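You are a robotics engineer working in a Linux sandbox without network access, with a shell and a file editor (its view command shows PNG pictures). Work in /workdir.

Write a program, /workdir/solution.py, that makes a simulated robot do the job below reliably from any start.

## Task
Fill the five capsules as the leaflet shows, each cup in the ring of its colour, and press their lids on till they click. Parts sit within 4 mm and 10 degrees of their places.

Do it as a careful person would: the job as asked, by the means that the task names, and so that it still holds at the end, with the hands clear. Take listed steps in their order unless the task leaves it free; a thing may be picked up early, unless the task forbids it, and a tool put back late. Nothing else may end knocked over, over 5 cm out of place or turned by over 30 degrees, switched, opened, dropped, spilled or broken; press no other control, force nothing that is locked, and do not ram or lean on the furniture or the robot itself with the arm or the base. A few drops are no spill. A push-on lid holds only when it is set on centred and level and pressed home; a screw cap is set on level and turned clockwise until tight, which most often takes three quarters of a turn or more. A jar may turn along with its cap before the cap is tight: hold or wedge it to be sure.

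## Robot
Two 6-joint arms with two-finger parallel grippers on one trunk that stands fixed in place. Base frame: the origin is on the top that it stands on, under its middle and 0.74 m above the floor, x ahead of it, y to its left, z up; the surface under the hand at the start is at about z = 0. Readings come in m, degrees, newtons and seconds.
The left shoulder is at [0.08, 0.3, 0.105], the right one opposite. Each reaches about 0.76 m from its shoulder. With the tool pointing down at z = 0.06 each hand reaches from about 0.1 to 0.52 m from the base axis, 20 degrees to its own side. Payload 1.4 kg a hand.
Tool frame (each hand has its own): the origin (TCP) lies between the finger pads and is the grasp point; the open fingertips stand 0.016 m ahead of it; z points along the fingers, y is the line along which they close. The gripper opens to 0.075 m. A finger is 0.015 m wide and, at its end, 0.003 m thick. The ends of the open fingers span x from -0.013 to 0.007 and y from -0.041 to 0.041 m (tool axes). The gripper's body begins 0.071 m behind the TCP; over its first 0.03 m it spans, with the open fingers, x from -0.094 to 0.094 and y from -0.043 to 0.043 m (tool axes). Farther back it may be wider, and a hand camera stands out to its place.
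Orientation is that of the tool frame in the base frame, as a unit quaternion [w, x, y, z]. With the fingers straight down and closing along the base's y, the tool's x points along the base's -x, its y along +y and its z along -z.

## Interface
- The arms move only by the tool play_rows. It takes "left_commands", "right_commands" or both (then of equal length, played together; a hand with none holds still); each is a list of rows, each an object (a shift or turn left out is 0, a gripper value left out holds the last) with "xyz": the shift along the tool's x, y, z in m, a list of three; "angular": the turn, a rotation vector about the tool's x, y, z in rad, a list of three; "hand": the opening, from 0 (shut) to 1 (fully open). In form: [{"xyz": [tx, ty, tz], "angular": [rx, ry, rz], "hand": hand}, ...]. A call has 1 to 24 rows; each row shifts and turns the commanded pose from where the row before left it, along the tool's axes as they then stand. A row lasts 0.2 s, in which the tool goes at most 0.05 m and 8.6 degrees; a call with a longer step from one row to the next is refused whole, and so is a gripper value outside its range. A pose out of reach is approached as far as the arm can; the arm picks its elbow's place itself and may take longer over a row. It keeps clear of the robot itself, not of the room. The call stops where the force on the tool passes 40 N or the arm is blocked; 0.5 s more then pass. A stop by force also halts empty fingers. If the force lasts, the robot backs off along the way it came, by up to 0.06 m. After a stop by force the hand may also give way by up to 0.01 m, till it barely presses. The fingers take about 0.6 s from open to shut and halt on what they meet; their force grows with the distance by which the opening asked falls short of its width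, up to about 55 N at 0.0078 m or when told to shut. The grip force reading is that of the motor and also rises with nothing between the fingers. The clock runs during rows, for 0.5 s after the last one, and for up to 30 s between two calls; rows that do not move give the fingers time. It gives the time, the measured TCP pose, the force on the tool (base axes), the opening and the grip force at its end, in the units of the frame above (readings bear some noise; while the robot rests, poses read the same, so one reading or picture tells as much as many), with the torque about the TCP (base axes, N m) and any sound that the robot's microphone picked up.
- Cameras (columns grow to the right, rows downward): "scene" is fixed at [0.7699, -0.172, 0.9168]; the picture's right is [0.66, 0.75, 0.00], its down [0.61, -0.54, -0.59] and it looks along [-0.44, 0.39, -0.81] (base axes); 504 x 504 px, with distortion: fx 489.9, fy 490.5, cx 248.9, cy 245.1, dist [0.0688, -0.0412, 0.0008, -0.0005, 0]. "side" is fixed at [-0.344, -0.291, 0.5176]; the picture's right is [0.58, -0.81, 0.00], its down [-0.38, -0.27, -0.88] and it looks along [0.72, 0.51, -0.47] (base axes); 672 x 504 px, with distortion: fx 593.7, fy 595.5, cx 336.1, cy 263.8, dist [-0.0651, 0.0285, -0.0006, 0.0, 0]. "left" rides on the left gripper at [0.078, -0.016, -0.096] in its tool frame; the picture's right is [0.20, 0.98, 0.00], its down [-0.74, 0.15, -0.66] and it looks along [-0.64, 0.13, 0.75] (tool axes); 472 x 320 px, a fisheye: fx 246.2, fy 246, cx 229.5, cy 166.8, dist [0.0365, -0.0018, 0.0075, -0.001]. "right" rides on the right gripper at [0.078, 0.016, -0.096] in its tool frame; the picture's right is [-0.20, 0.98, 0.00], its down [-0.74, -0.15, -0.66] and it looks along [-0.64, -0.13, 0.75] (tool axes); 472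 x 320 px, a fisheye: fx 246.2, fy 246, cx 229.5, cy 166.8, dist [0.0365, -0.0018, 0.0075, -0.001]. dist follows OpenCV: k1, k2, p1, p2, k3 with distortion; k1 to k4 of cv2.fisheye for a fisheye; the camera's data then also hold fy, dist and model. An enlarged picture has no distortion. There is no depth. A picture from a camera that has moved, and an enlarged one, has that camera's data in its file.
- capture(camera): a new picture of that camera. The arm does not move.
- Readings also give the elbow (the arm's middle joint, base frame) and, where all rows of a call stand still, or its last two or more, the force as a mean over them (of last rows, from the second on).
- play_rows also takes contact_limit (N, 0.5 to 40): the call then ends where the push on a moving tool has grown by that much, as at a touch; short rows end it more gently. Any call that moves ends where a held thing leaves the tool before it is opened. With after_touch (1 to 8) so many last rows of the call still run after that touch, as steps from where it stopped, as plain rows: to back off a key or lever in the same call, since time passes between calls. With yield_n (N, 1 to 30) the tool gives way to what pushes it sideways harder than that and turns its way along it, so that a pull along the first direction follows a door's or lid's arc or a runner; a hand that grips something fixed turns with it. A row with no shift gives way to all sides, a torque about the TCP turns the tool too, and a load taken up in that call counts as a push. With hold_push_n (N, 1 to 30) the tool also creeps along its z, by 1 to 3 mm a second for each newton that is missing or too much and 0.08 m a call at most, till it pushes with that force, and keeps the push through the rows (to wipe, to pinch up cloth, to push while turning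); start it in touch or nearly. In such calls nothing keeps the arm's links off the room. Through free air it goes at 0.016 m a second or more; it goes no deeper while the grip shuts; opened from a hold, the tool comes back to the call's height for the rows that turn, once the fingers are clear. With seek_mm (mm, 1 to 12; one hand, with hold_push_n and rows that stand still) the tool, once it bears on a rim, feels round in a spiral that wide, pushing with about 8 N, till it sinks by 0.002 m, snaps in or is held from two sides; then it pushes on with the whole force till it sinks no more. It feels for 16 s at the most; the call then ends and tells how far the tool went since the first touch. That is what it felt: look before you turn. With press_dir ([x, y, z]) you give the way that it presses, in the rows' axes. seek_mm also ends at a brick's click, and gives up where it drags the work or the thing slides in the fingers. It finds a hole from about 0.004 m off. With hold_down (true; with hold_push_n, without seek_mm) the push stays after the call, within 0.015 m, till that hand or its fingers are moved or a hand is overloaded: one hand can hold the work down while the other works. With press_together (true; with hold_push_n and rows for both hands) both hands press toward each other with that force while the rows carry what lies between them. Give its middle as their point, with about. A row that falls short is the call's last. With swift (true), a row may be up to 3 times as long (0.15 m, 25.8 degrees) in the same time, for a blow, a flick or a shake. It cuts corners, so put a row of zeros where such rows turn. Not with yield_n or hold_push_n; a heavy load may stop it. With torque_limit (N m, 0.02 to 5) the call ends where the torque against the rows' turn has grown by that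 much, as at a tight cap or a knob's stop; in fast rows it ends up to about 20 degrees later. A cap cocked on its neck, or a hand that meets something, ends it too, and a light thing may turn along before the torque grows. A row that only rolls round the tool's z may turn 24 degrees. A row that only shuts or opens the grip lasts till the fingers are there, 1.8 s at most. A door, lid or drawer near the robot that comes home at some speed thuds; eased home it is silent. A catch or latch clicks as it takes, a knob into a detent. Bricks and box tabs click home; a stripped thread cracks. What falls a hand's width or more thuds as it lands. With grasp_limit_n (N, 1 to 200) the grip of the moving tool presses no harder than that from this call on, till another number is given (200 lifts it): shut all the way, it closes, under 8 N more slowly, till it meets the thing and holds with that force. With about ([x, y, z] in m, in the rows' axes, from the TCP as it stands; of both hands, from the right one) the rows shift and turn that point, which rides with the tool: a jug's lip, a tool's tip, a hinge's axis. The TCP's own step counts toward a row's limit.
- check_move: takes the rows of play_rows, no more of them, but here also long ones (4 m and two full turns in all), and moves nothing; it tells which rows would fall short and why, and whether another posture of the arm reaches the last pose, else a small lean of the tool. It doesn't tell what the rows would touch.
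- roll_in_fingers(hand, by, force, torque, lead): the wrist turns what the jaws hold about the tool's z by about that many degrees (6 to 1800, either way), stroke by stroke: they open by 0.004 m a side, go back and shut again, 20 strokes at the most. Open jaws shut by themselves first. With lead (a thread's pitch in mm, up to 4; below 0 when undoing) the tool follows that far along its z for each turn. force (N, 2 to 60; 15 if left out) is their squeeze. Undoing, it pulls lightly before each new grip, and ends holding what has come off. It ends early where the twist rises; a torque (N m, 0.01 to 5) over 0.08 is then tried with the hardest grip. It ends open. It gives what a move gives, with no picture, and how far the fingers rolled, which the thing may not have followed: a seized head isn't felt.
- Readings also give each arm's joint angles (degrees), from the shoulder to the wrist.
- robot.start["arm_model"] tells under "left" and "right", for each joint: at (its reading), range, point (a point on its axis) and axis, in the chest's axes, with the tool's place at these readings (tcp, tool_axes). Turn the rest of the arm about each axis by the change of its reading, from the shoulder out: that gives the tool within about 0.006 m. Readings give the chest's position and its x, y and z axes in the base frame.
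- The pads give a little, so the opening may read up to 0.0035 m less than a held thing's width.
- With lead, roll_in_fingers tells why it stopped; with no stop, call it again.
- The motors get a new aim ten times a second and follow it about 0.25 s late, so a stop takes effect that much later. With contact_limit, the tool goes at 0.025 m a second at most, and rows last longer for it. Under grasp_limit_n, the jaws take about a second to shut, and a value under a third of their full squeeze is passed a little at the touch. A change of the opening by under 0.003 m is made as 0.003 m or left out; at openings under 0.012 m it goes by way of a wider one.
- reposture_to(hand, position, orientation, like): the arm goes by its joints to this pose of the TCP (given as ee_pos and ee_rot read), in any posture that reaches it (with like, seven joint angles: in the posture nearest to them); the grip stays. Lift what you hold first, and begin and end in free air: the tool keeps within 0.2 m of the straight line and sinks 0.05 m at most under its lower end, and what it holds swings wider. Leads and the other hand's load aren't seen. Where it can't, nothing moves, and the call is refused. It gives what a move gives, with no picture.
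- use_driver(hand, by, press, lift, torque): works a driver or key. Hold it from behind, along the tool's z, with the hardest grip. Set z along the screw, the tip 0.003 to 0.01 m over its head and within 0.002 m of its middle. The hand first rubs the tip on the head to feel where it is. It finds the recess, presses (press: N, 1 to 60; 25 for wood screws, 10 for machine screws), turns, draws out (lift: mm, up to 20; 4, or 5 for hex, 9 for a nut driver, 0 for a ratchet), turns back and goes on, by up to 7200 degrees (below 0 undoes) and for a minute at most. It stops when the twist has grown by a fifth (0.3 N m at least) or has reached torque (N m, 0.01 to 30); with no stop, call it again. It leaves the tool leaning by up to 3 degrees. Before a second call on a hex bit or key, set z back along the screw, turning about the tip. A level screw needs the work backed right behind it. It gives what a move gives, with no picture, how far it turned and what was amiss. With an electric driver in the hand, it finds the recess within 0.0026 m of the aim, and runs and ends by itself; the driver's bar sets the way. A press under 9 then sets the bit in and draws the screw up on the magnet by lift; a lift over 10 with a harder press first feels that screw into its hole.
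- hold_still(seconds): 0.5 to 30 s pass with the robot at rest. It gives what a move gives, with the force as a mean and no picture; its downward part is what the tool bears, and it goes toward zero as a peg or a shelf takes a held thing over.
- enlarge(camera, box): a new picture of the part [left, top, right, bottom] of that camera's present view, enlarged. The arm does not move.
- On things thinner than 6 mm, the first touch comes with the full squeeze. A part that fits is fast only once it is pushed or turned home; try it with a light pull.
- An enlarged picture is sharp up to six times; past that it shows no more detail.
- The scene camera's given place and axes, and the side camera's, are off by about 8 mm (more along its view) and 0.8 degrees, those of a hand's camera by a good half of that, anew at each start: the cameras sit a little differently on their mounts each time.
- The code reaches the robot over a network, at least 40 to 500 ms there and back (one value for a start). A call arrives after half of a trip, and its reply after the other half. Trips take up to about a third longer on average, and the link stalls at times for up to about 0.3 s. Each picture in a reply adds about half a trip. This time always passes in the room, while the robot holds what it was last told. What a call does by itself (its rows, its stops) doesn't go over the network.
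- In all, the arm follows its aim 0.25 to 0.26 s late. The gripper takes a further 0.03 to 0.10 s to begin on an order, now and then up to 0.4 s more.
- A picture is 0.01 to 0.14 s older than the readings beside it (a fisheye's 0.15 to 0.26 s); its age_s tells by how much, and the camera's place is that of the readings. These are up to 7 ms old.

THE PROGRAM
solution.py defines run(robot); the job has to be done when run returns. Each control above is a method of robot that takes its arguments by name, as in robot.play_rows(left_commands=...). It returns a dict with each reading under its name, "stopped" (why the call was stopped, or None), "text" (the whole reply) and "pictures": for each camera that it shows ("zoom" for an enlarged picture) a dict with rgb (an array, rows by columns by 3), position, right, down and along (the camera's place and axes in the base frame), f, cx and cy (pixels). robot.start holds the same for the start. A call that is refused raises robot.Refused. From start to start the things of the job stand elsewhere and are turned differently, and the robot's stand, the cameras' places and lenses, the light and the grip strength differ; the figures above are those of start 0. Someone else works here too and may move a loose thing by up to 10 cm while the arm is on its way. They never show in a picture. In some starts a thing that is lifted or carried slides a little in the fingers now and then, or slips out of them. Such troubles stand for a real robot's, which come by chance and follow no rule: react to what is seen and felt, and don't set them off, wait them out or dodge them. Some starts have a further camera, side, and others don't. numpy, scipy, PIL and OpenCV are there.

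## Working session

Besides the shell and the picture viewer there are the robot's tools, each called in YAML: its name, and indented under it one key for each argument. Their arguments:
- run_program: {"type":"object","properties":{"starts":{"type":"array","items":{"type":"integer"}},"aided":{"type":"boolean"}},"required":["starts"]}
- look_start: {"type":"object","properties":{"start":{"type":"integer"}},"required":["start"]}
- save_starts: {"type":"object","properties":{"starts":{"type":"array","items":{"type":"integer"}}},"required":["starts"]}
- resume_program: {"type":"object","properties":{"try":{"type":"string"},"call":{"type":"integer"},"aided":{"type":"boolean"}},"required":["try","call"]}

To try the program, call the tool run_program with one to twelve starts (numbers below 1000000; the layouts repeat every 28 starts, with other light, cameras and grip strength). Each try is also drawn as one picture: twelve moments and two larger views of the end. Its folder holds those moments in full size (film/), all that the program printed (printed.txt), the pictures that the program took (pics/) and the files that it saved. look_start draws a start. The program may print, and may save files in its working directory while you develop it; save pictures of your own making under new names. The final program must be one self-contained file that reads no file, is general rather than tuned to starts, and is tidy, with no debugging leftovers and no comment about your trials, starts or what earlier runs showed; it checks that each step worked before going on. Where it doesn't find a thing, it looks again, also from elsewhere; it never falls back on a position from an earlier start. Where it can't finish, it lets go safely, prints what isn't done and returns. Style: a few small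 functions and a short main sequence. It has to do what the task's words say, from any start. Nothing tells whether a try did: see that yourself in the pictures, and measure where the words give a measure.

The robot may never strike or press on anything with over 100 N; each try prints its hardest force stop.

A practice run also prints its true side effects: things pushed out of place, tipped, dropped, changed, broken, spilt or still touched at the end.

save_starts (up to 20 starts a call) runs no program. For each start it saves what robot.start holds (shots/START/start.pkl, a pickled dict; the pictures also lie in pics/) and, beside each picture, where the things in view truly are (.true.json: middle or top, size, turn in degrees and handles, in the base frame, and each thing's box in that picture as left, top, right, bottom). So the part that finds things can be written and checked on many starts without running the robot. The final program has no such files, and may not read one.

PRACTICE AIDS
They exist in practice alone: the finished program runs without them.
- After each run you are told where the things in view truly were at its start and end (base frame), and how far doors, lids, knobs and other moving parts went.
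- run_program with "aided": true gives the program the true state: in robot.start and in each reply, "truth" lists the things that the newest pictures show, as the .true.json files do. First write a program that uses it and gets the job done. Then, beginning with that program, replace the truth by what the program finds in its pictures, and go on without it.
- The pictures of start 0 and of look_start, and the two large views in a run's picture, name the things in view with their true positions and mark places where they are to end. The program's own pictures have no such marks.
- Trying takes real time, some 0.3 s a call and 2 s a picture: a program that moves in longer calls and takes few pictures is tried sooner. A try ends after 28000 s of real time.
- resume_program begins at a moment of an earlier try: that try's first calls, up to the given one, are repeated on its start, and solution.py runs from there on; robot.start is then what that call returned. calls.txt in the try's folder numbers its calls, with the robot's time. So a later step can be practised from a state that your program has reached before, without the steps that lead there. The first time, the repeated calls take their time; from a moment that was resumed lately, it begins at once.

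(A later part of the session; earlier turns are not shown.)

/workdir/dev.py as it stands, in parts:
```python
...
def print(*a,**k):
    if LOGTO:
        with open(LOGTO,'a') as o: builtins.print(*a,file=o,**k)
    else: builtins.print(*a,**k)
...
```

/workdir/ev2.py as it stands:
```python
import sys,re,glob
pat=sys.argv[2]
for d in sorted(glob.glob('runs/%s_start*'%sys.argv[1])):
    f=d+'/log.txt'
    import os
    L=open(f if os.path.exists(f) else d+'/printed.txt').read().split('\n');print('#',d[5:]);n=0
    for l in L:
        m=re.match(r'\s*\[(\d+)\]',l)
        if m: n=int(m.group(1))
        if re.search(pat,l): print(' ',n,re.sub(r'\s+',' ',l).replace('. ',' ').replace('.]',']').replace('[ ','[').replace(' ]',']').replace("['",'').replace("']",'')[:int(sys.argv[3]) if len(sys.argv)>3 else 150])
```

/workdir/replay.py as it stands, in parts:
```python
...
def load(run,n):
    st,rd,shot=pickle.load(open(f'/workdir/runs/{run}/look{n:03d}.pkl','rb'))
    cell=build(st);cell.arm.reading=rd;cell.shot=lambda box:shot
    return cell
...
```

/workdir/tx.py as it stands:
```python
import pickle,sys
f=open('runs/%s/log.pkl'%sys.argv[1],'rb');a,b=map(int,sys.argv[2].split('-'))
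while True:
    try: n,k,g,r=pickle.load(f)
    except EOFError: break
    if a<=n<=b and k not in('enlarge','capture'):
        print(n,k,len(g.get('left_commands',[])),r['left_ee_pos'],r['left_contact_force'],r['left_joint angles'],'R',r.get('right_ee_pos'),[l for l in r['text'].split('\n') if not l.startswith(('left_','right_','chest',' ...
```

run_program:
  starts: [25,26,27,31,33,35]
  aided: true

```text
start 25: the program ran to its end; ended at 830 s after 573 calls; force stops 0; side effects: none; picture: runs/034_start25/film.png
truly, at the start (base frame, m): capsule holder middle [0.368, 0.141, 0.024], turned -135.0 degrees; green capsule cup middle [0.54, 0.367, 0.021], turned -135.0 degrees; toy duck middle [0.549, 0.269, 0.017], turned -135.0 degrees; pink capsule cup middle [0.637, 0.357, 0.021], turned -135.0 degrees; toy die middle [0.284, 0.004, 0.015], turned -135.0 degrees; blue capsule cup middle [0.583, 0.411, 0.021], turned -135.0 degrees; toy car middle [0.506, 0.226, 0.014], turned -135.0 degrees; red capsule cup middle [0.452, 0.279, 0.021], turned -135.0 degrees; star eraser middle [0.241, -0.041, 0.014], turned -135.0 degrees; yellow capsule cup middle [0.496, 0.323, 0.021], turned -135.0 degrees; bouncy ball middle [0.593, 0.313, 0.017], turned -135.0 degrees; clear capsule lid middle [0.152, -0.128, 0.019], turned -135.0 degrees; clear capsule lid middle [0.23, 0.057, 0.019], turned -135.0 degrees; clear capsule lid middle [0.186, 0.013, 0.019], turned -135.0 degrees; clear capsule lid middle [0.142, -0.03, 0.019], turned -135.0 degrees; clear capsule lid middle [0.098, -0.074, 0.019], turned -135.0 degrees
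truly, at the end (base frame, m): capsule holder middle [0.367, 0.142, 0.024], turned -135.0 degrees; green capsule cup middle [0.436, 0.168, 0.043], turned -165.0 degrees; toy duck middle [0.438, 0.165, 0.042], turned -133.0 degrees; pink capsule cup middle [0.388, 0.12, 0.043], turned -165.0 degrees; toy die middle [0.389, 0.119, 0.04], turned -135.0 degrees; blue capsule cup middle [0.341, 0.072, 0.043], turned 168.0 degrees; toy car middle [0.341, 0.072, 0.039], turned -136.0 degrees; red capsule cup middle [0.369, 0.187, 0.043], turned -151.0 degrees; star eraser middle [0.37, 0.185, 0.039], turned -135.0 degrees; yellow capsule cup middle [0.321, 0.14, 0.043], turned -167.0 degrees; bouncy ball middle [0.321, 0.139, 0.042], turned -169.0 degrees; clear capsule lid middle [0.388, 0.12, 0.065], turned -88.0 degrees; clear capsule lid middle [0.321, 0.14, 0.065], turned -107.0 degrees; clear capsule lid middle [0.369, 0.187, 0.065], turned -66.0 degrees; clear capsule lid middle [0.341, 0.072, 0.065], turned -85.0 degrees; clear capsule lid middle [0.436, 0.168, 0.065], turned -65.0 degrees
faults []

start 26: the program ran to its end; ended at 910 s after 609 calls; force stops 0; side effects: none; picture: runs/034_start26/film.png
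truly, at the start (base frame, m): capsule holder middle [0.368, 0.141, 0.024], turned -135.0 degrees; green capsule cup middle [0.54, 0.367, 0.021], turned -135.0 degrees; toy duck middle [0.549, 0.269, 0.017], turned -135.0 degrees; pink capsule cup middle [0.637, 0.357, 0.021], turned -135.0 degrees; toy die middle [0.284, 0.004, 0.015], turned -135.0 degrees; blue capsule cup middle [0.583, 0.411, 0.021], turned -135.0 degrees; toy car middle [0.506, 0.226, 0.014], turned -135.0 degrees; red capsule cup middle [0.452, 0.279, 0.021], turned -135.0 degrees; star eraser middle [0.241, -0.041, 0.014], turned -135.0 degrees; yellow capsule cup middle [0.496, 0.323, 0.021], turned -135.0 degrees; bouncy ball middle [0.593, 0.313, 0.017], turned -135.0 degrees; clear capsule lid middle [0.152, -0.128, 0.019], turned -135.0 degrees; clear capsule lid middle [0.23, 0.057, 0.019], turned -135.0 degrees; clear capsule lid middle [0.186, 0.013, 0.019], turned -135.0 degrees; clear capsule lid middle [0.142, -0.03, 0.019], turned -135.0 degrees; clear capsule lid middle [0.098, -0.074, 0.019], turned -135.0 degrees
truly, at the end (base frame, m): capsule holder middle [0.367, 0.142, 0.024], turned -135.0 degrees; green capsule cup middle [0.437, 0.167, 0.043], turned -156.0 degrees; toy duck middle [0.437, 0.166, 0.042], turned -136.0 degrees; pink capsule cup middle [0.388, 0.119, 0.043], turned -167.0 degrees; toy die middle [0.385, 0.118, 0.04], turned -136.0 degrees; blue capsule cup middle [0.341, 0.072, 0.043], turned 171.0 degrees; toy car middle [0.338, 0.068, 0.039], turned -135.0 degrees; red capsule cup middle [0.369, 0.187, 0.043], turned -159.0 degrees; star eraser middle [0.368, 0.187, 0.039], turned -138.0 degrees; yellow capsule cup middle [0.32, 0.139, 0.043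], turned -170.0 degrees; bouncy ball middle [0.318, 0.14, 0.042], turned -173.0 degrees; clear capsule lid middle [0.388, 0.119, 0.065], turned -90.0 degrees; clear capsule lid middle [0.32, 0.139, 0.065], turned -107.0 degrees; clear capsule lid middle [0.369, 0.187, 0.065], turned -65.0 degrees; clear capsule lid middle [0.341, 0.072, 0.065], turned -84.0 degrees; clear capsule lid middle [0.436, 0.168, 0.066], turned -65.0 degrees
faults []

start 27: the program ran to its end; ended at 1046 s after 612 calls; force stops 1, the hardest at 40 N; side effects: none; picture: runs/034_start27/film.png
truly, at the start (base frame, m): capsule holder middle [0.368, 0.141, 0.024], turned -135.0 degrees; green capsule cup middle [0.54, 0.367, 0.021], turned -135.0 degrees; toy duck middle [0.549, 0.269, 0.017], turned -135.0 degrees; pink capsule cup middle [0.637, 0.357, 0.021], turned -135.0 degrees; toy die middle [0.284, 0.004, 0.015], turned -135.0 degrees; blue capsule cup middle [0.583, 0.411, 0.021], turned -135.0 degrees; toy car middle [0.506, 0.226, 0.014], turned -135.0 degrees; red capsule cup middle [0.452, 0.279, 0.021], turned -135.0 degrees; star eraser middle [0.241, -0.041, 0.014], turned -135.0 degrees; yellow capsule cup middle [0.496, 0.323, 0.021], turned -135.0 degrees; bouncy ball middle [0.593, 0.313, 0.017], turned -135.0 degrees; clear capsule lid middle [0.152, -0.128, 0.019], turned -135.0 degrees; clear capsule lid middle [0.23, 0.057, 0.019], turned -135.0 degrees; clear capsule lid middle [0.186, 0.013, 0.019], turned -135.0 degrees; clear capsule lid middle [0.142, -0.03, 0.019], turned -135.0 degrees; clear capsule lid middle [0.098, -0.074, 0.019], turned -135.0 degrees
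truly, at the end (base frame, m): capsule holder middle [0.367, 0.142, 0.024], turned -135.0 degrees; green capsule cup middle [0.437, 0.168, 0.043], turned -154.0 degrees; toy duck middle [0.439, 0.166, 0.042], turned -132.0 degrees; pink capsule cup middle [0.388, 0.12, 0.043], turned -165.0 degrees; toy die middle [0.388, 0.123, 0.04], turned -136.0 degrees; blue capsule cup middle [0.341, 0.072, 0.043], turned 175.0 degrees; toy car middle [0.342, 0.072, 0.039], turned -135.0 degrees; red capsule cup middle [0.37, 0.188, 0.043], turned -165.0 degrees; star eraser middle [0.367, 0.186, 0.039], turned -136.0 degrees; yellow capsule cup middle [0.321, 0.14, 0.043], turned -165.0 degrees; bouncy ball middle [0.322, 0.138, 0.042], turned -166.0 degrees; clear capsule lid middle [0.388, 0.12, 0.065], turned -87.0 degrees; clear capsule lid middle [0.321, 0.14, 0.065], turned -105.0 degrees; clear capsule lid middle [0.37, 0.188, 0.065], turned -63.0 degrees; clear capsule lid middle [0.341, 0.072, 0.065], turned -82.0 degrees; clear capsule lid middle [0.437, 0.168, 0.065], turned -64.0 degrees
faults []

start 31: the program ran to its end; ended at 1046 s after 623 calls; force stops 1, the hardest at 40 N; side effects: none; picture: runs/034_start31/film.png
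truly, at the start (base frame, m): capsule holder middle [0.368, 0.141, 0.024], turned -135.0 degrees; green capsule cup middle [0.54, 0.367, 0.021], turned -135.0 degrees; toy duck middle [0.549, 0.269, 0.017], turned -135.0 degrees; pink capsule cup middle [0.637, 0.357, 0.021], turned -135.0 degrees; toy die middle [0.284, 0.004, 0.015], turned -135.0 degrees; blue capsule cup middle [0.583, 0.411, 0.021], turned -135.0 degrees; toy car middle [0.506, 0.226, 0.014], turned -135.0 degrees; red capsule cup middle [0.452, 0.279, 0.021], turned -135.0 degrees; star eraser middle [0.241, -0.041, 0.014], turned -135.0 degrees; yellow capsule cup middle [0.496, 0.323, 0.021], turned -135.0 degrees; bouncy ball middle [0.593, 0.313, 0.017], turned -135.0 degrees; clear capsule lid middle [0.152, -0.128, 0.019], turned -135.0 degrees; clear capsule lid middle [0.23, 0.057, 0.019], turned -135.0 degrees; clear capsule lid middle [0.186, 0.013, 0.019], turned -135.0 degrees; clear capsule lid middle [0.142, -0.03, 0.019], turned -135.0 degrees; clear capsule lid middle [0.098, -0.074, 0.019], turned -135.0 degrees
truly, at the end (base frame, m): capsule holder middle [0.367, 0.142, 0.024], turned -135.0 degrees; green capsule cup middle [0.437, 0.168, 0.043], turned -154.0 degrees; toy duck middle [0.437, 0.166, 0.042], turned -137.0 degrees; pink capsule cup middle [0.388, 0.119, 0.043], turned -165.0 degrees; toy die middle [0.388, 0.121, 0.04], turned -135.0 degrees; blue capsule cup middle [0.341, 0.072, 0.043], turned 172.0 degrees; toy car middle [0.339, 0.071, 0.039], turned -135.0 degrees; red capsule cup middle [0.369, 0.187, 0.043], turned -162.0 degrees; star eraser middle [0.37, 0.186, 0.039], turned -136.0 degrees; yellow capsule cup middle [0.32, 0.139, 0.043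], turned -165.0 degrees; bouncy ball middle [0.318, 0.138, 0.042], turned -164.0 degrees; clear capsule lid middle [0.388, 0.119, 0.065], turned -88.0 degrees; clear capsule lid middle [0.32, 0.139, 0.065], turned -108.0 degrees; clear capsule lid middle [0.369, 0.187, 0.065], turned -66.0 degrees; clear capsule lid middle [0.341, 0.072, 0.065], turned -83.0 degrees; clear capsule lid middle [0.437, 0.168, 0.065], turned -64.0 degrees
faults []

start 33: the program ran to its end; ended at 939 s after 599 calls; force stops 0; side effects: none; picture: runs/034_start33/film.png
truly, at the start (base frame, m): capsule holder middle [0.368, 0.141, 0.024], turned -135.0 degrees; green capsule cup middle [0.54, 0.367, 0.021], turned -135.0 degrees; toy duck middle [0.549, 0.269, 0.017], turned -135.0 degrees; pink capsule cup middle [0.637, 0.357, 0.021], turned -135.0 degrees; toy die middle [0.284, 0.004, 0.015], turned -135.0 degrees; blue capsule cup middle [0.583, 0.411, 0.021], turned -135.0 degrees; toy car middle [0.506, 0.226, 0.014], turned -135.0 degrees; red capsule cup middle [0.452, 0.279, 0.021], turned -135.0 degrees; star eraser middle [0.241, -0.041, 0.014], turned -135.0 degrees; yellow capsule cup middle [0.496, 0.323, 0.021], turned -135.0 degrees; bouncy ball middle [0.593, 0.313, 0.017], turned -135.0 degrees; clear capsule lid middle [0.152, -0.128, 0.019], turned -135.0 degrees; clear capsule lid middle [0.23, 0.057, 0.019], turned -135.0 degrees; clear capsule lid middle [0.186, 0.013, 0.019], turned -135.0 degrees; clear capsule lid middle [0.142, -0.03, 0.019], turned -135.0 degrees; clear capsule lid middle [0.098, -0.074, 0.019], turned -135.0 degrees
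truly, at the end (base frame, m): capsule holder middle [0.367, 0.142, 0.024], turned -135.0 degrees; green capsule cup middle [0.437, 0.167, 0.043], turned -169.0 degrees; toy duck middle [0.437, 0.167, 0.042], turned -134.0 degrees; pink capsule cup middle [0.389, 0.119, 0.043], turned -176.0 degrees; toy die middle [0.387, 0.123, 0.04], turned -134.0 degrees; blue capsule cup middle [0.341, 0.071, 0.043], turned 173.0 degrees; toy car middle [0.34, 0.072, 0.039], turned -135.0 degrees; red capsule cup middle [0.369, 0.187, 0.043], turned -154.0 degrees; star eraser middle [0.369, 0.186, 0.039], turned -135.0 degrees; yellow capsule cup middle [0.321, 0.139, 0.043], turned -166.0 degrees; bouncy ball middle [0.321, 0.139, 0.042], turned -166.0 degrees; clear capsule lid middle [0.389, 0.119, 0.065], turned -89.0 degrees; clear capsule lid middle [0.321, 0.139, 0.065], turned -106.0 degrees; clear capsule lid middle [0.369, 0.187, 0.065], turned -65.0 degrees; clear capsule lid middle [0.341, 0.071, 0.065], turned -84.0 degrees; clear capsule lid middle [0.437, 0.167, 0.065], turned -63.0 degrees
faults ["the die is in its cup, but doesn't sit in the middle or is turned"]

start 35: the program ran to its end; ended at 1161 s after 863 calls; force stops 1, the hardest at 40 N; side effects: none; picture: runs/034_start35/film.png
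truly, at the start (base frame, m): capsule holder middle [0.368, 0.141, 0.024], turned -135.0 degrees; green capsule cup middle [0.54, 0.367, 0.021], turned -135.0 degrees; toy duck middle [0.549, 0.269, 0.017], turned -135.0 degrees; pink capsule cup middle [0.637, 0.357, 0.021], turned -135.0 degrees; toy die middle [0.284, 0.004, 0.015], turned -135.0 degrees; blue capsule cup middle [0.583, 0.411, 0.021], turned -135.0 degrees; toy car middle [0.506, 0.226, 0.014], turned -135.0 degrees; red capsule cup middle [0.452, 0.279, 0.021], turned -135.0 degrees; star eraser middle [0.241, -0.041, 0.014], turned -135.0 degrees; yellow capsule cup middle [0.496, 0.323, 0.021], turned -135.0 degrees; bouncy ball middle [0.593, 0.313, 0.017], turned -135.0 degrees; clear capsule lid middle [0.152, -0.128, 0.019], turned -135.0 degrees; clear capsule lid middle [0.23, 0.057, 0.019], turned -135.0 degrees; clear capsule lid middle [0.186, 0.013, 0.019], turned -135.0 degrees; clear capsule lid middle [0.142, -0.03, 0.019], turned -135.0 degrees; clear capsule lid middle [0.098, -0.074, 0.019], turned -135.0 degrees
truly, at the end (base frame, m): capsule holder middle [0.368, 0.142, 0.024], turned -135.0 degrees; green capsule cup middle [0.438, 0.168, 0.043], turned -161.0 degrees; toy duck middle [0.438, 0.167, 0.042], turned -136.0 degrees; pink capsule cup middle [0.389, 0.12, 0.043], turned -164.0 degrees; toy die middle [0.389, 0.12, 0.04], turned -135.0 degrees; blue capsule cup middle [0.342, 0.071, 0.043], turned -173.0 degrees; toy car middle [0.341, 0.069, 0.039], turned -135.0 degrees; red capsule cup middle [0.37, 0.187, 0.043], turned -150.0 degrees; star eraser middle [0.369, 0.187, 0.039], turned -135.0 degrees; yellow capsule cup middle [0.322, 0.139, 0.043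], turned -170.0 degrees; bouncy ball middle [0.32, 0.141, 0.042], turned -165.0 degrees; clear capsule lid middle [0.389, 0.12, 0.065], turned -99.0 degrees; clear capsule lid middle [0.322, 0.139, 0.065], turned -108.0 degrees; clear capsule lid middle [0.37, 0.187, 0.065], turned -66.0 degrees; clear capsule lid middle [0.107, 0.15, 0.013], turned -25.0 degrees; clear capsule lid middle [0.438, 0.168, 0.065], turned -65.0 degrees
faults ['blue capsule: the lid is not pressed on']
```

```bash
cd /workdir && python3 ev2.py 034 "^(set_cup|put_toy|close_caps|TROUBLE)|TEXT.*(stop|thud|Stop)" 220; python3 ev5.py 034 all; python3 ev3.py 034
```

```text
# 034_start25
# 034_start26
  1  [1] TEXT the right forearm leant on something, up to 72 N', 'stops so far: 1', 'stopped (right hand): the arm was blocked; the commanded pose is now the measured one
  438  [438] TEXT heard: snap', 'stops so far: 1
  485  [485] TEXT heard: snap', 'stops so far: 1
  520  [520] TEXT heard: snap', 'stops so far: 1
  563  [563] TEXT heard: snap', 'stops so far: 1
  601  [601] TEXT heard: snap', 'stops so far: 1
# 034_start27
  1  [1] TEXT the right forearm leant on something, up to 35 N', 'stops so far: 1, the hardest at 40 N', 'stopped (right hand): the force on the tool passed its limit at 40 N (the readings are from after the stop); the comma
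  440  [440] TEXT heard: snap', 'stops so far: 1, the hardest at 40 N
  485  [485] TEXT heard: snap', 'stops so far: 1, the hardest at 40 N
  522  [522] TEXT heard: snap', 'stops so far: 1, the hardest at 40 N
  565  [565] TEXT heard: snap', 'stops so far: 1, the hardest at 40 N
  604  [604] TEXT heard: snap', 'stops so far: 1, the hardest at 40 N
# 034_start31
  1  [1] TEXT the right forearm leant on something, up to 49 N', 'stops so far: 1, the hardest at 40 N', 'stopped (right hand): the force on the tool passed its limit at 40 N (the readings are from after the stop); the comma
  320 put_toy, red: the star can't be made out
  320 TROUBLE call 320 held None tool [242.7 -41.1 42.6] opening 0.0365
  457  [457] TEXT the right forearm leant on something, up to 14 N', 'heard: snap', 'stops so far: 1, the hardest at 40 N
  496  [496] TEXT the right forearm leant on something, up to 14 N', 'heard: snap', 'stops so far: 1, the hardest at 40 N
  537  [537] TEXT the right forearm leant on something, up to 14 N', 'heard: snap', 'stops so far: 1, the hardest at 40 N
  575  [575] TEXT the right forearm leant on something, up to 14 N', 'heard: snap', 'stops so far: 1, the hardest at 40 N
  615  [615] TEXT the right forearm leant on something, up to 13 N', 'heard: snap', 'stops so far: 1, the hardest at 40 N
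# 034_start33
  1  [1] TEXT the right forearm leant on something, up to 29 N', 'stops so far: 1', 'stopped (right hand): the arm was blocked; the commanded pose is now the measured one
  267 put_toy, pink: a part has moved
  267 TROUBLE call 267 held None tool [279.5 6.9 46.4] opening 0.0295
  434  [434] TEXT heard: snap', 'stops so far: 1
  474  [474] TEXT heard: snap', 'stops so far: 1
  514  [514] TEXT heard: snap', 'stops so far: 1
  550  [550] TEXT heard: snap', 'stops so far: 1
  591  [591] TEXT heard: snap', 'stops so far: 1
# 034_start35
  1  [1] TEXT the right forearm leant on something, up to 27 N', 'stops so far: 1, the hardest at 40 N', 'stopped (right hand): the force on the tool passed its limit at 40 N (the readings are from after the stop); the comma
  389  [389] TEXT heard: snap', 'stops so far: 1, the hardest at 40 N
  438  [438] TEXT heard: snap', 'stops so far: 1, the hardest at 40 N
  454  [454] TEXT stops so far: 1, the hardest at 40 N', 'stopped in row 9 (left hand): the held thing left the tool; the commanded pose is now the measured one
  454 close_capsule, blue: stopped in row 9 (left hand): the held thing left the tool; the commanded pose is now the measured one
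  454 TROUBLE call 455 held lid tool [197.5 4.9 133.3] opening 0.0122
  516 close_capsule, blue: the lid can't be found
  516 TROUBLE call 516 held None tool [567.4 355.3 126.9] opening 0.0207
  577 close_capsule, blue: the lid can't be found
  577 TROUBLE call 577 held None tool [168.8 -82.6 130.5] opening 0.0285
  623  [623] TEXT heard: snap', 'stops so far: 1, the hardest at 40 N
  671  [671] TEXT heard: snap', 'stops so far: 1, the hardest at 40 N
  731 close_capsule, blue: the lid can't be found
  731 TROUBLE call 731 held None tool [565.6 356 125.2] opening 0.0
  792 close_capsule, blue: the lid can't be found
  792 TROUBLE call 792 held None tool [169 -81.4 131.6] opening 0.0081
  853 close_capsule, blue: the lid can't be found
  853 TROUBLE call 853 held None tool [565 356 125.8] opening 0.0159
034_start25 snaps [405, 446, 484, 523, 565]
   duck 219(+1,-2 y+1)
   die  247(+0,+0 y+0)
   car  282(+0,+0 y-1)
   star 317(+1,-2 y+0)
   ball 365(+0,+0 y+0)
034_start26 snaps [438, 485, 520, 563, 601]
   duck 269(+0,-2 y+0)
   die  298(-2,-1 y+0)
   car  334(-2,-3 y+0)
   star 362(+0,-1 y-1)
   ball 397(-2,+0 y+0)
034_start27 snaps [440, 485, 522, 565, 604]
   duck 230(+2,-1 y+3)
   die  260(+0,+3 y+0)
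   car  290(+0,-2 y+0 t2) 294(+1,+0 y+1 t2)
   star 337(-3,-3 y-1)
   ball 385(+1,-1 y+0)
034_start31 snaps [457, 496, 537, 575, 615]
   duck 230(+0,-1 y-2)
   die  276(-1,+1 y+0)
   car  304(-1,+0 y+0 t3) 309(-2,-2 y+0)
   star 352(+2,-1 y+0)
   ball 401(-2,+0 y+0) 602(-3,-2 y+0 cup t2)
034_start33 snaps [434, 474, 514, 550, 591]
   duck 256(+1,+0 y+0)
   die  294(-2,+3 y-1)
   car  322(-2,+0 y+0)
   star 352(-1,+0 y+0)
   ball 387(+1,+0 y+0)
034_start35 snaps [389, 438, 623, 671]
   duck 214(+0,-1 y-1)
   die  253(-1,+0 y+0)
   car  281(-1,-2 y+0 t2)
   star 318(-1,+0 y-1 t2 cup t2)
   ball 348(-2,+2 y+0)
duck
  034_25  218 est(+0.1,-0.2,15.6) y-1 | held (+0,-1) z59 y+1 t2    | after (+1,-2) z42 y+1 t0    | insp (+0.1,-2.7) y+1 m1.00
  034_26  268 est(+0.0,-0.8,16.4) y-0 | held (+0,-1) z60 y+0 t1    | after (+0,-2) z42 y+0 t0    | insp (-0.8,-1.8) y+0 m1.00
  034_27  229 est(+0.5,+0.2,15.6) y+0 | held (+1,+0) z59 y+3 t3    | after (+2,-1) z42 y+3 t0    | insp (+1.0,-1.8) y+4 m1.00
  034_31  229 est(+0.6,-0.1,15.7) y-1 | held (+0,-1) z59 y-2 t0    | after (+0,-1) z42 y-2 t0    | insp (-0.4,-2.3) y-2 m1.00
  034_33  255 est(+0.6,+0.5,14.7) y+0 | held (+1,+0) z58 y+0 t1    | after (+1,+0) z42 y+0 t0    | insp (+0.1,-0.5) y+1 m1.00
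  034_35  213 est(-1.2,+0.3,12.8) y-0 | held (-1,-1) z56 y+0 t2    | after (+0,-1) z42 y-1 t0    | insp (-1.0,-0.9) y-0 m1.00
die
  034_25  246 est(+1.0,-0.7,11.0) y+0 | held (+0,+0) z51 y+0 t0    | after (+0,+0) z40 y+0 t0    | insp (+1.2,-0.5) y+2 m1.00
  034_26  297 est(-0.5,-0.4,8.8) y+0 | held (-2,+0) z49 y+0 t1    | after (-3,-1) z40 y-2 t0    | insp (-2.0,-1.5) y-4 m1.00
  034_27  259 est(-0.3,+0.4,9.5) y+0 | held (-1,+1) z50 y+1 t2    | after (+0,+3) z40 y+0 t0    | insp (+1.2,+2.6) y-2 m1.00
  034_31  275 est(-0.9,+0.2,8.6) y+1 | held (-1,+0) z49 y+1 t0    | after (-1,+1) z40 y+0 t0    | insp (+0.3,+1.9) y+0 m1.00
  034_33  293 est(+0.2,+0.9,9.7) y-0 | held (+0,+1) z50 y-1 t0    | after (-2,+3) z40 y-1 t0    | insp (-2.4,+3.5) y-0 m1.00
  034_35  252 est(+0.0,-0.5,9.8) y+0 | held (-1,+0) z50 y+0 t1    | after (-1,+0) z40 y+0 t0    | insp (+0.4,-0.3) y+1 m1.00
car
  034_25  286 est(+0.5,-0.3,4.2) y+0 | held (+0,+0) z44 y-1 t0    | after (+0,+0) z39 y-1 t0    | insp (+0.7,-0.0) y-5 m1.00
  034_26  333 est(+0.6,-0.3,5.4) y-0 | held (+1,+0) z45 y+0 t4    | after (-2,-3) z39 y+0 t0    | insp (-1.7,-3.1) y-1 m1.00
  034_27  299 est(+0.9,+0.8,4.2) y-0 | held (+0,+0) z44 y+0 t1    | after (+1,+0) z39 y+1 t0    | insp (+1.2,+0.5) y+0 m1.00
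  034_31  308 est(-0.5,+0.2,3.0) y+0 | held (-1,+0) z43 y+0 t3    | after (-2,-2) z39 y+0 t0    | insp (-1.1,-1.2) y+0 m1.00
  034_33  321 est(-0.2,-0.4,6.1) y+0 | held (-1,-1) z46 y-1 t0    | after (-2,+0) z39 y+0 t0    | insp (-0.6,+0.8) y-2 m1.00
  034_35  287 est(-0.1,-0.4,4.1) y-0 | held (+0,-1) z44 y+0 t1    | after (-1,-2) z39 y+0 t0    | insp (-1.2,-1.7) y+0 m1.00
star
  034_25  316 est(+0.8,-0.5,20.7) y+0 | held (+1,-2) z59 y+0 t0    | after (+1,-2) z39 y+0 t0    | insp (+0.2,-1.2) y+1 m1.00
  034_26  361 est(+0.6,+0.6,20.3) y-0 | held (+0,-1) z59 y-1 t1    | after (+0,-1) z39 y-1 t0    | insp (-1.4,-0.1) y-0 m1.00
  034_27  336 est(-1.0,+0.3,20.1) y+0 | held (-3,-3) z59 y+0 t1    | after (-3,-3) z39 y-1 t0    | insp (-1.6,+0.2) y-0 m1.00
  034_31  351 est(+0.5,-0.4,22.2) y+0 | held (+1,-1) z61 y+0 t1    | after (+2,-1) z39 y+0 t0    | insp (+0.5,+0.0) y-0 m1.00
  034_33  351 est(-0.6,-0.3,22.3) y+0 | held (+0,+0) z61 y+0 t1    | after (-1,+0) z39 y+0 t0    | insp (-1.2,+0.8) y-0 m1.00
  034_35  317 est(+0.5,+0.1,20.0) y-0 | held (+0,+1) z58 y-1 t1    | after (+0,+0) z39 y-1 t0    | insp (+0.1,-0.4) y-0 m1.00
ball
  034_25  364 est(+1.0,-0.7,23.9) y+0 | held (+0,+0) z68 y+0 t1    | after (+0,+0) z42 y+0 t0    | insp (+0.1,-0.2) y-0 m1.00
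  034_26  396 est(+0.1,-0.1,20.3) y+0 | held (-2,+1) z64 y+0 t1    | after (-2,+0) z42 y+0 t0    | insp (-1.0,-0.6) y-0 m1.00
  034_27  384 est(+0.9,-0.7,20.3) y+0 | held (+1,-1) z64 y+0 t0    | after (+1,-1) z42 y+0 t0    | insp (+0.3,-0.9) y-0 m1.00
  034_31  400 est(+0.3,-0.4,22.3) y+0 | held (-1,+1) z66 y+0 t7    | after (-2,+0) z42 y+0 t0    | insp (-1.9,-1.3) y+0 m1.00
  034_33  386 est(+0.6,-0.5,26.5) y+0 | held (+0,+0) z69 y+0 t1    | after (+1,+0) z42 y+0 t0    | insp (+0.5,-1.0) y+0 m1.00
  034_35  347 est(-0.9,+0.4,18.4) y+0 | held (-2,+2) z62 y+0 t1    | after (-2,+2) z42 y+0 t0    | insp (-0.9,+0.9) y-0 m1.00
```

```bash
cd /workdir && python3 - <<'E'
import pickle,numpy as np
np.set_printoptions(precision=3,suppress=True)
for s in (25,26,27,31,33,35):
    f=open('runs/034_start%d/log.pkl'%s,'rb');n,k,a,r=pickle.load(f)
    print(s,k,np.round(a['position'],3),a['like'])
    print('  ->',r['right_ee_pos'],r['right_joint angles'],r['right_elbow'])
E
python3 tx.py 034_start26 1-1; ls runs/034_start26/film | head -20; ls shots
```

```text
25 reposture_to [ 0.296 -0.41   0.15 ] [0.6, 4.4, 0.0, 100.3, 75.5, 89.1, 1.1]
  -> [0.2978, -0.4093, 0.1485] [-25.0, 6.1, 0.0, 92.5, 79.8, 89.8, 1.0] [0.103, -0.32, 0.368]
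26 reposture_to [ 0.296 -0.41   0.15 ] [11.9, 24.9, 0.0, 74.1, 81.5, 89.1, 11.4]
  -> [0.3657, -0.2859, 0.1312] [1.4, 19.4, 0.0, 80.9, 82.1, 89.7, 8.5] [0.1671, -0.2978, 0.3541]
27 reposture_to [ 0.296 -0.41   0.15 ] [11.8, 25.2, 0.0, 74.4, 80.6, 89.1, 11.1]
  -> [0.3724, -0.2679, 0.1262] [4.4, 21.7, 0.0, 79.0, 82.1, 89.7, 9.6] [0.177, -0.2909, 0.35]
31 reposture_to [ 0.296 -0.41   0.15 ] [11.9, 25.3, 0.0, 74.3, 80.8, 88.8, 11.4]
  -> [0.3603, -0.3027, 0.1345] [-1.7, 18.7, 0.0, 81.1, 83.1, 89.8, 8.0] [0.165, -0.303, 0.3549]
33 reposture_to [ 0.296 -0.41   0.15 ] [11.8, 25.2, 0.0, 74.4, 80.7, 88.9, 11.3]
  -> [0.3517, -0.2893, 0.1343] [1.2, 18.4, 0.0, 82.0, 84.3, 90.2, 7.0] [0.1629, -0.298, 0.3549]
35 reposture_to [ 0.296 -0.41   0.15 ] [11.9, 24.2, 0.0, 74.2, 81.0, 88.8, 11.5]
  -> [0.368, -0.2746, 0.1301] [3.5, 21.2, 0.0, 78.9, 83.4, 90.1, 9.0] [0.1748, -0.293, 0.3511]
1 reposture_to 0 [0.4005, 0.2912, 0.1065] [0.3, -0.4, -0.5] [0.6, 24.9, 0.0, 78.3, 76.6, 88.6, 1.2] R [0.3657, -0.2859, 0.1312] ['the right forearm leant on something, up to 72 N', 'stops so far: 1', 'stopped (right hand): the arm was blocked; the commanded pose is now the measured one']
00_0s.png
01_56s.png
02_96s.png
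03_155s.png
04_233s.png
05_311s.png
06_454s.png
07_548s.png
08_662s.png
09_784s.png
10_894s.png
11_910s.png
0
1
10
11
12
13
14
16
17
18
19
20
21
22
23
24
25
26
27
28
29
3
30
4
43
5
6
7
8
9
```

View /workdir/runs/034_start26/film.png

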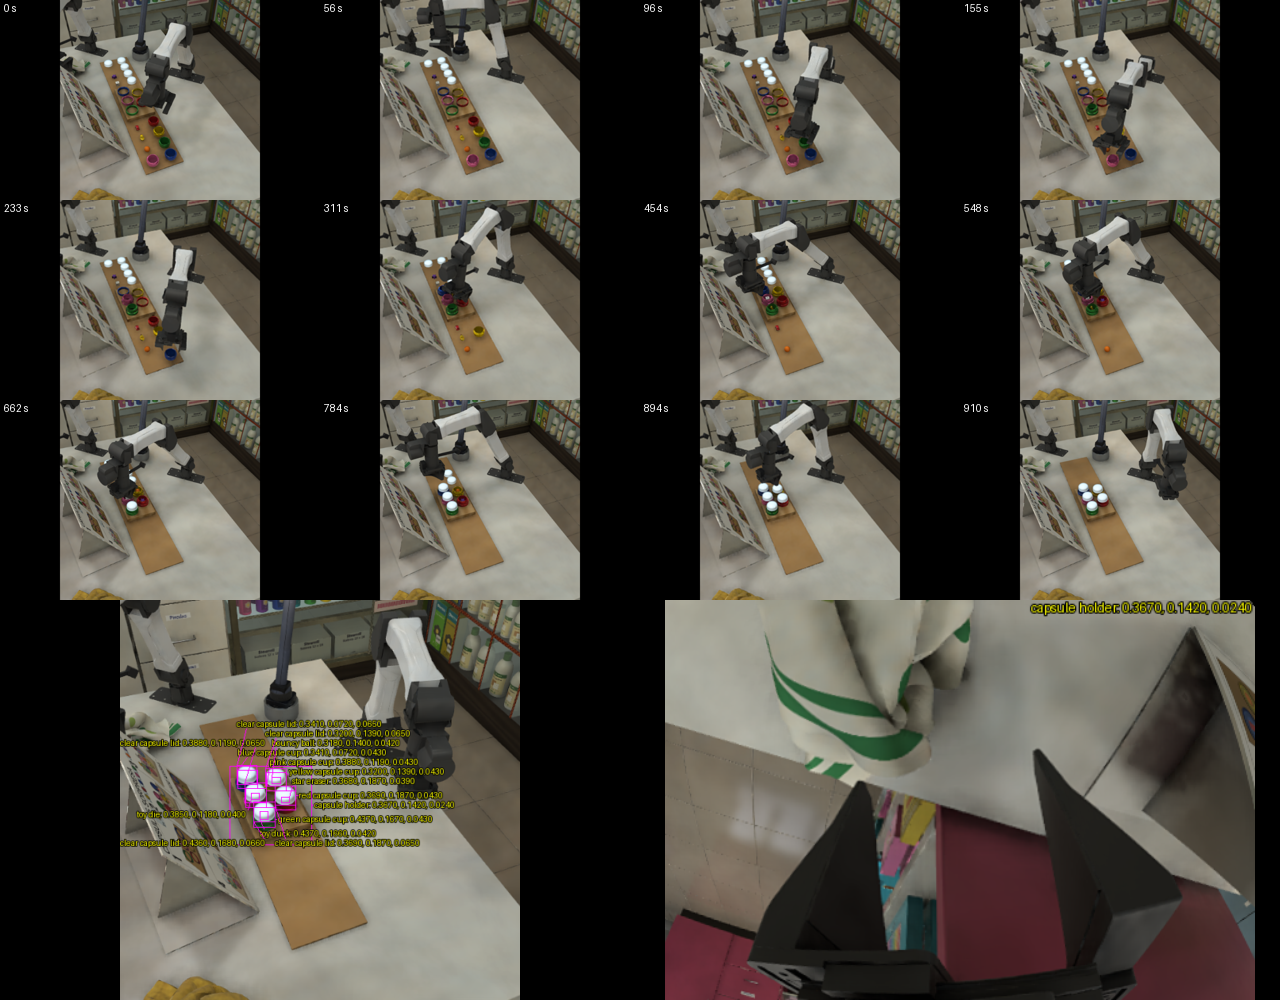

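```bash
cd /workdir && rm -f v/a.png; python3 - <<'E'
import pickle,numpy as np,cv2,glob,os
np.set_printoptions(precision=3,suppress=True)
rows=[]
for d in sorted(glob.glob('shots/*'),key=lambda d:int(d.split('/')[1])):
    s=pickle.load(open(d+'/start.pkl','rb'))
    print(d,np.array(s['right_ee_pos']),np.array(s['left_ee_pos']),{k:np.array(p['position']).round(2).tolist() for k,p in s['pictures'].items() if k in('scene','side')})
E
```

```text
shots/0 [ 0.309 -0.293  0.124] [0.399 0.292 0.117] {'scene': [0.77, -0.17, 0.92], 'side': [-0.34, -0.29, 0.52]}
shots/1 [ 0.308 -0.293  0.125] [0.395 0.292 0.122] {'scene': [0.98, -0.07, 0.8], 'side': [-0.12, -0.08, 0.91]}
shots/3 [ 0.39  -0.218  0.122] [0.399 0.292 0.115] {'scene': [1.1, 0.16, 1.13], 'side': [0.31, 0.43, 0.99]}
shots/4 [ 0.307 -0.293  0.124] [0.399 0.292 0.117] {'scene': [0.88, -0.19, 0.83], 'side': [0.25, 0.41, 1.04]}
shots/5 [ 0.39  -0.219  0.123] [0.4   0.292 0.115] {'scene': [0.96, 0.11, 0.82], 'side': [0.28, 0.41, 1.01]}
shots/6 [ 0.308 -0.294  0.124] [0.398 0.292 0.117] {'scene': [0.64, -0.32, 0.89], 'side': [0.21, 0.42, 1.03]}
shots/7 [ 0.389 -0.218  0.128] [0.217 0.62  0.101] {'scene': [0.65, 1.05, 1.05], 'side': [0.06, 0.41, 1.02]}
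shots/8 [ 0.307 -0.293  0.125] [0.4   0.293 0.117] {'scene': [1.04, 0.03, 0.75], 'side': [0.18, 0.5, 1.37]}
shots/9 [ 0.391 -0.219  0.123] [0.4   0.292 0.116] {'scene': [1.33, 0.41, 0.85], 'side': [-0.6, -0.11, 0.85]}
shots/10 [ 0.309 -0.293  0.125] [0.399 0.291 0.112] {'scene': [-0.32, -0.21, 0.64], 'side': [0.56, 0.27, 1.05]}
shots/11 [ 0.39  -0.219  0.123] [0.399 0.292 0.116] {'scene': [0.43, 1.17, 0.82], 'side': [0.61, 0.02, 0.99]}
shots/12 [ 0.308 -0.293  0.124] [0.399 0.291 0.111] {'scene': [0.97, 0.0, 0.82], 'side': [-0.35, -0.29, 1.1]}
shots/13 [ 0.309 -0.293  0.124] [0.398 0.293 0.117] {'scene': [0.55, -0.38, 0.88], 'side': [0.09, 0.44, 1.37]}
shots/14 [ 0.386 -0.22   0.127] [0.399 0.293 0.118] {'scene': [1.18, 0.4, 1.05], 'side': [0.3, 0.47, 0.99]}
shots/16 [ 0.308 -0.293  0.124] [0.4   0.293 0.117] {'scene': [-0.54, -0.37, 0.86], 'side': [0.55, -0.13, 1.01]}
shots/17 [ 0.309 -0.292  0.125] [0.399 0.292 0.118] {'scene': [0.92, -0.17, 0.8], 'side': [0.15, 0.58, 1.33]}
shots/18 [ 0.307 -0.293  0.124] [0.399 0.292 0.118] {'scene': [0.79, -0.32, 0.81], 'side': [0.26, 0.48, 1.01]}
shots/19 [ 0.308 -0.293  0.124] [0.399 0.293 0.117] {'scene': [-0.58, -0.37, 0.81], 'side': [0.52, -0.15, 1.01]}
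shots/20 [ 0.309 -0.296  0.124] [0.397 0.292 0.12 ] {'scene': [0.9, -0.01, 0.9], 'side': [0.21, 0.47, 1.02]}
shots/21 [ 0.389 -0.22   0.123] [0.4   0.292 0.115] {'scene': [0.97, 0.05, 0.82], 'side': [0.9, 1.24, 0.38]}
shots/22 [ 0.307 -0.293  0.125] [0.218 0.618 0.109] {'scene': [0.65, 0.93, 0.68], 'side': [-0.06, 0.23, 1.06]}
shots/23 [ 0.381 -0.408  0.125] [0.399 0.292 0.111] {'scene': [-0.36, -0.16, 0.7], 'side': [0.76, -0.04, 1.06]}
shots/24 [ 0.389 -0.218  0.123] [0.398 0.292 0.115] {'scene': [1.18, 0.14, 1.06], 'side': [0.32, 0.95, 0.45]}
shots/25 [ 0.307 -0.294  0.124] [0.399 0.292 0.117] {'scene': [1.34, 0.27, 0.96], 'side': [-0.38, 0.06, 0.68]}
shots/26 [ 0.388 -0.22   0.126] [0.4   0.292 0.107] {'scene': [1.18, 0.6, 0.94], 'side': [0.14, 0.51, 1.31]}
shots/27 [ 0.39  -0.22   0.122] [0.4   0.292 0.116] {'scene': [0.89, -0.12, 0.8], 'side': [0.2, 0.41, 0.98]}
shots/28 [ 0.308 -0.293  0.124] [0.399 0.292 0.117] {'scene': [0.77, 0.49, 0.9], 'side': [0.15, 0.54, 1.35]}
shots/29 [ 0.308 -0.293  0.125] [0.394 0.292 0.122] {'scene': [0.86, -0.19, 0.84], 'side': [0.15, 0.41, 1.01]}
shots/30 [ 0.309 -0.297  0.126] [0.4   0.292 0.12 ] {'scene': [0.4, -0.41, 0.88], 'side': [0.85, 1.24, 0.51]}
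shots/43 [ 0.382 -0.402  0.125] [0.399 0.292 0.118] {'scene': [0.94, 0.52, 0.84], 'side': [0.33, 0.46, 1.06]}
```

```bash
cd /workdir && rm -f v/a.png; python3 - <<'E'
import pickle,numpy as np,cv2
ims=[]
for s,c in((26,'scene'),(26,'side'),(26,'right'),(11,'scene'),(21,'side'),(24,'side'),(9,'scene'),(9,'side'),(7,'scene')):
    p=pickle.load(open('shots/%d/start.pkl'%s,'rb'))['pictures'][c]['rgb']
    k=min(560/p.shape[1],440/p.shape[0]);I=np.zeros((440,560,3),np.uint8);q=cv2.resize(p,None,fx=k,fy=k)[:440,:560];I[:q.shape[0],:q.shape[1]]=q
    cv2.putText(I,'%d %s'%(s,c),(5,20),0,.7,(255,255,0),2);ims.append(I)
cv2.imwrite('v/a.png',np.vstack([np.hstack(ims[i:i+3]) for i in(0,3,6)])[...,::-1])
E
```

```text
(no output)
```

View /workdir/v/a.png

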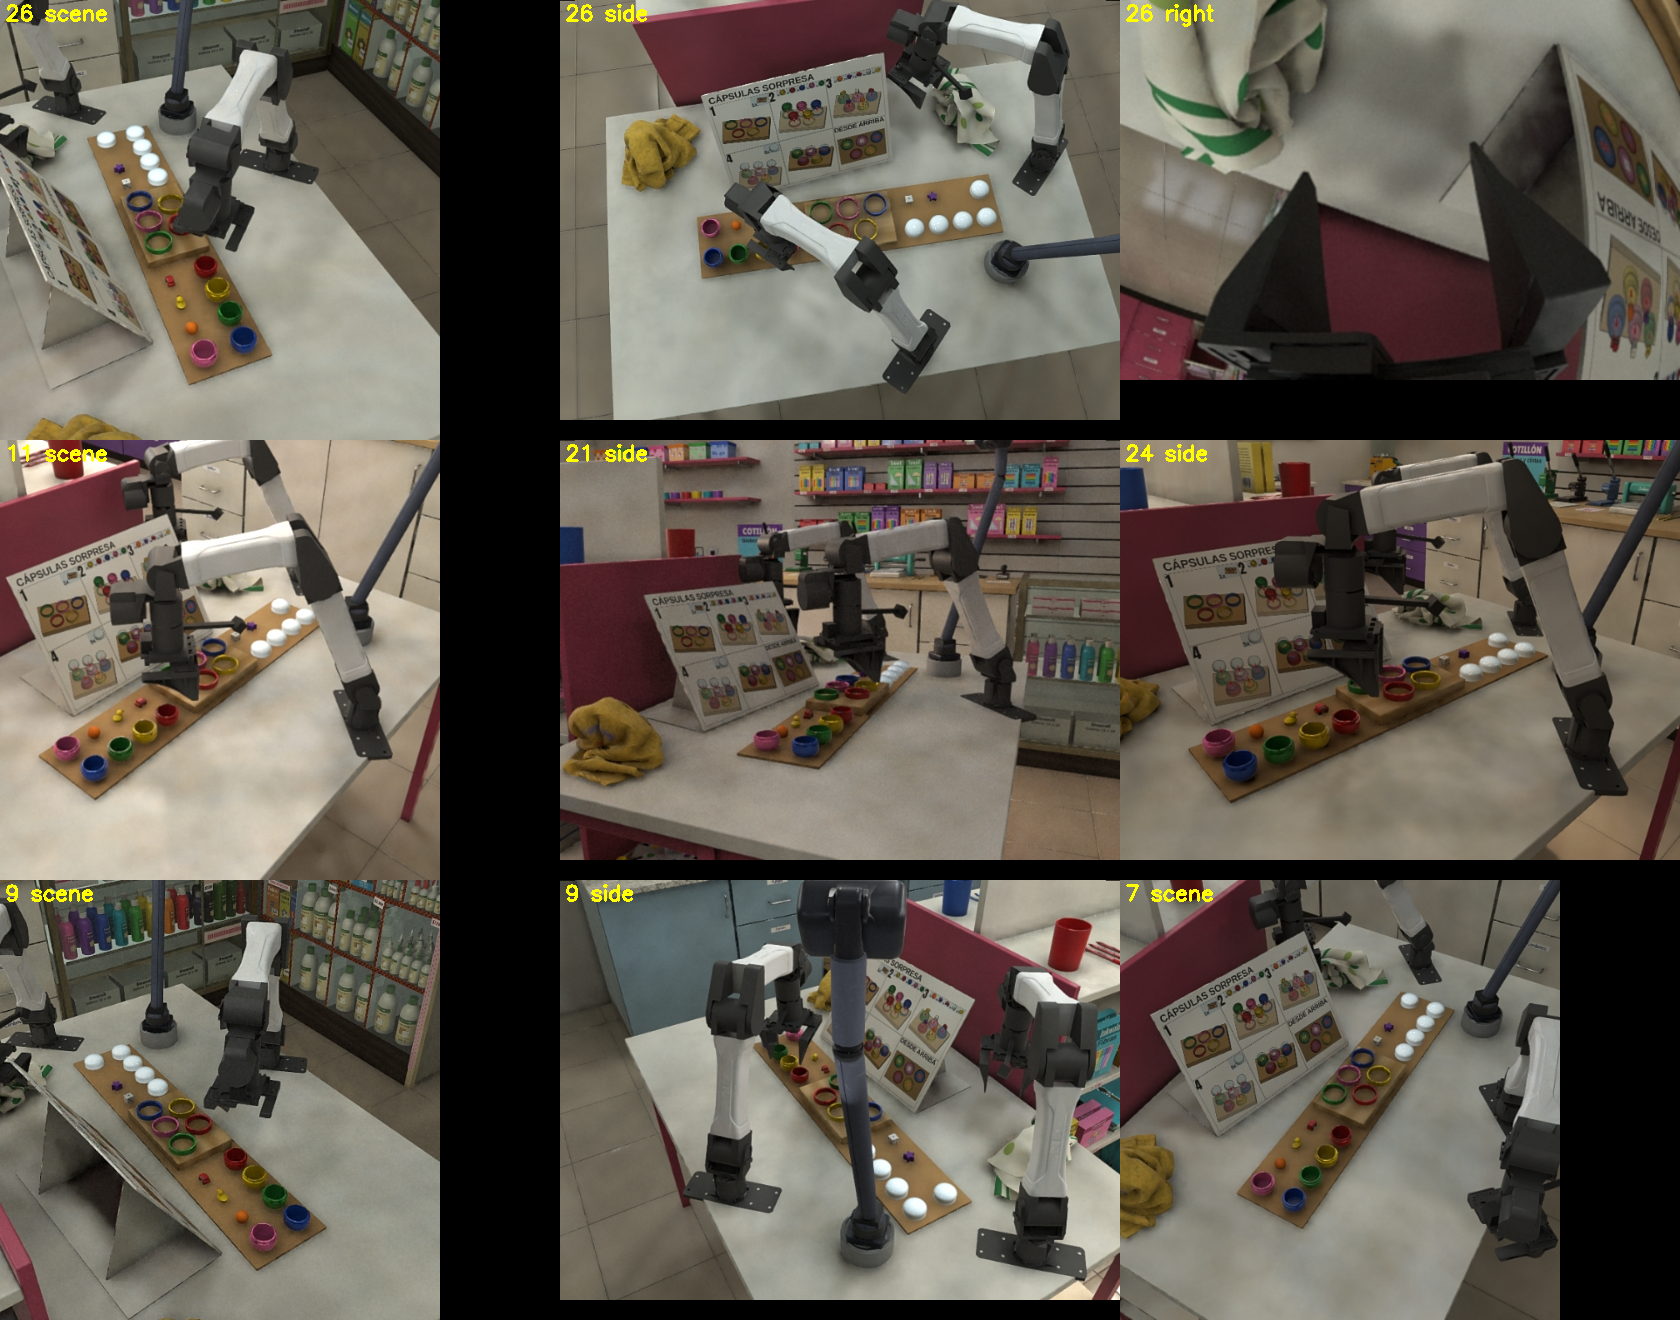

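```bash
cd /workdir && python3 - <<'E'
import pickle,numpy as np,glob
np.set_printoptions(precision=3,suppress=True,linewidth=200)
for d in sorted(glob.glob('runs/0[23]*_start*')):
    try: f=open(d+'/log.pkl','rb')
    except: continue
    out=[];R=None;best=None
    while True:
        try: n,k,a,r=pickle.load(f)
        except EOFError: break
        if 'left_ee_pos' in r and 'right_ee_pos' in r:
            R=r['right_ee_pos']
            if r['left_ee_pos'][1]<-.11 and r['left_ee_pos'][2]<.05: best=(n,r['left_ee_pos'],r['left_joint angles'])
            if 'out of reach' in r['text'] or 'robot itself' in r['text'] or 'other arm' in r['text']:
                out.append((n,r['left_ee_pos'],[l for l in r['text'].split('\n') if 'reach' in l or 'itself' in l]))
    if best or out: print(d[5:],R,best,len(out),out[:2])
E
```

```text
Traceback (most recent call last):
  File "<stdin>", line 8, in <module>
ValueError: not enough values to unpack (expected 4, got 2)
```

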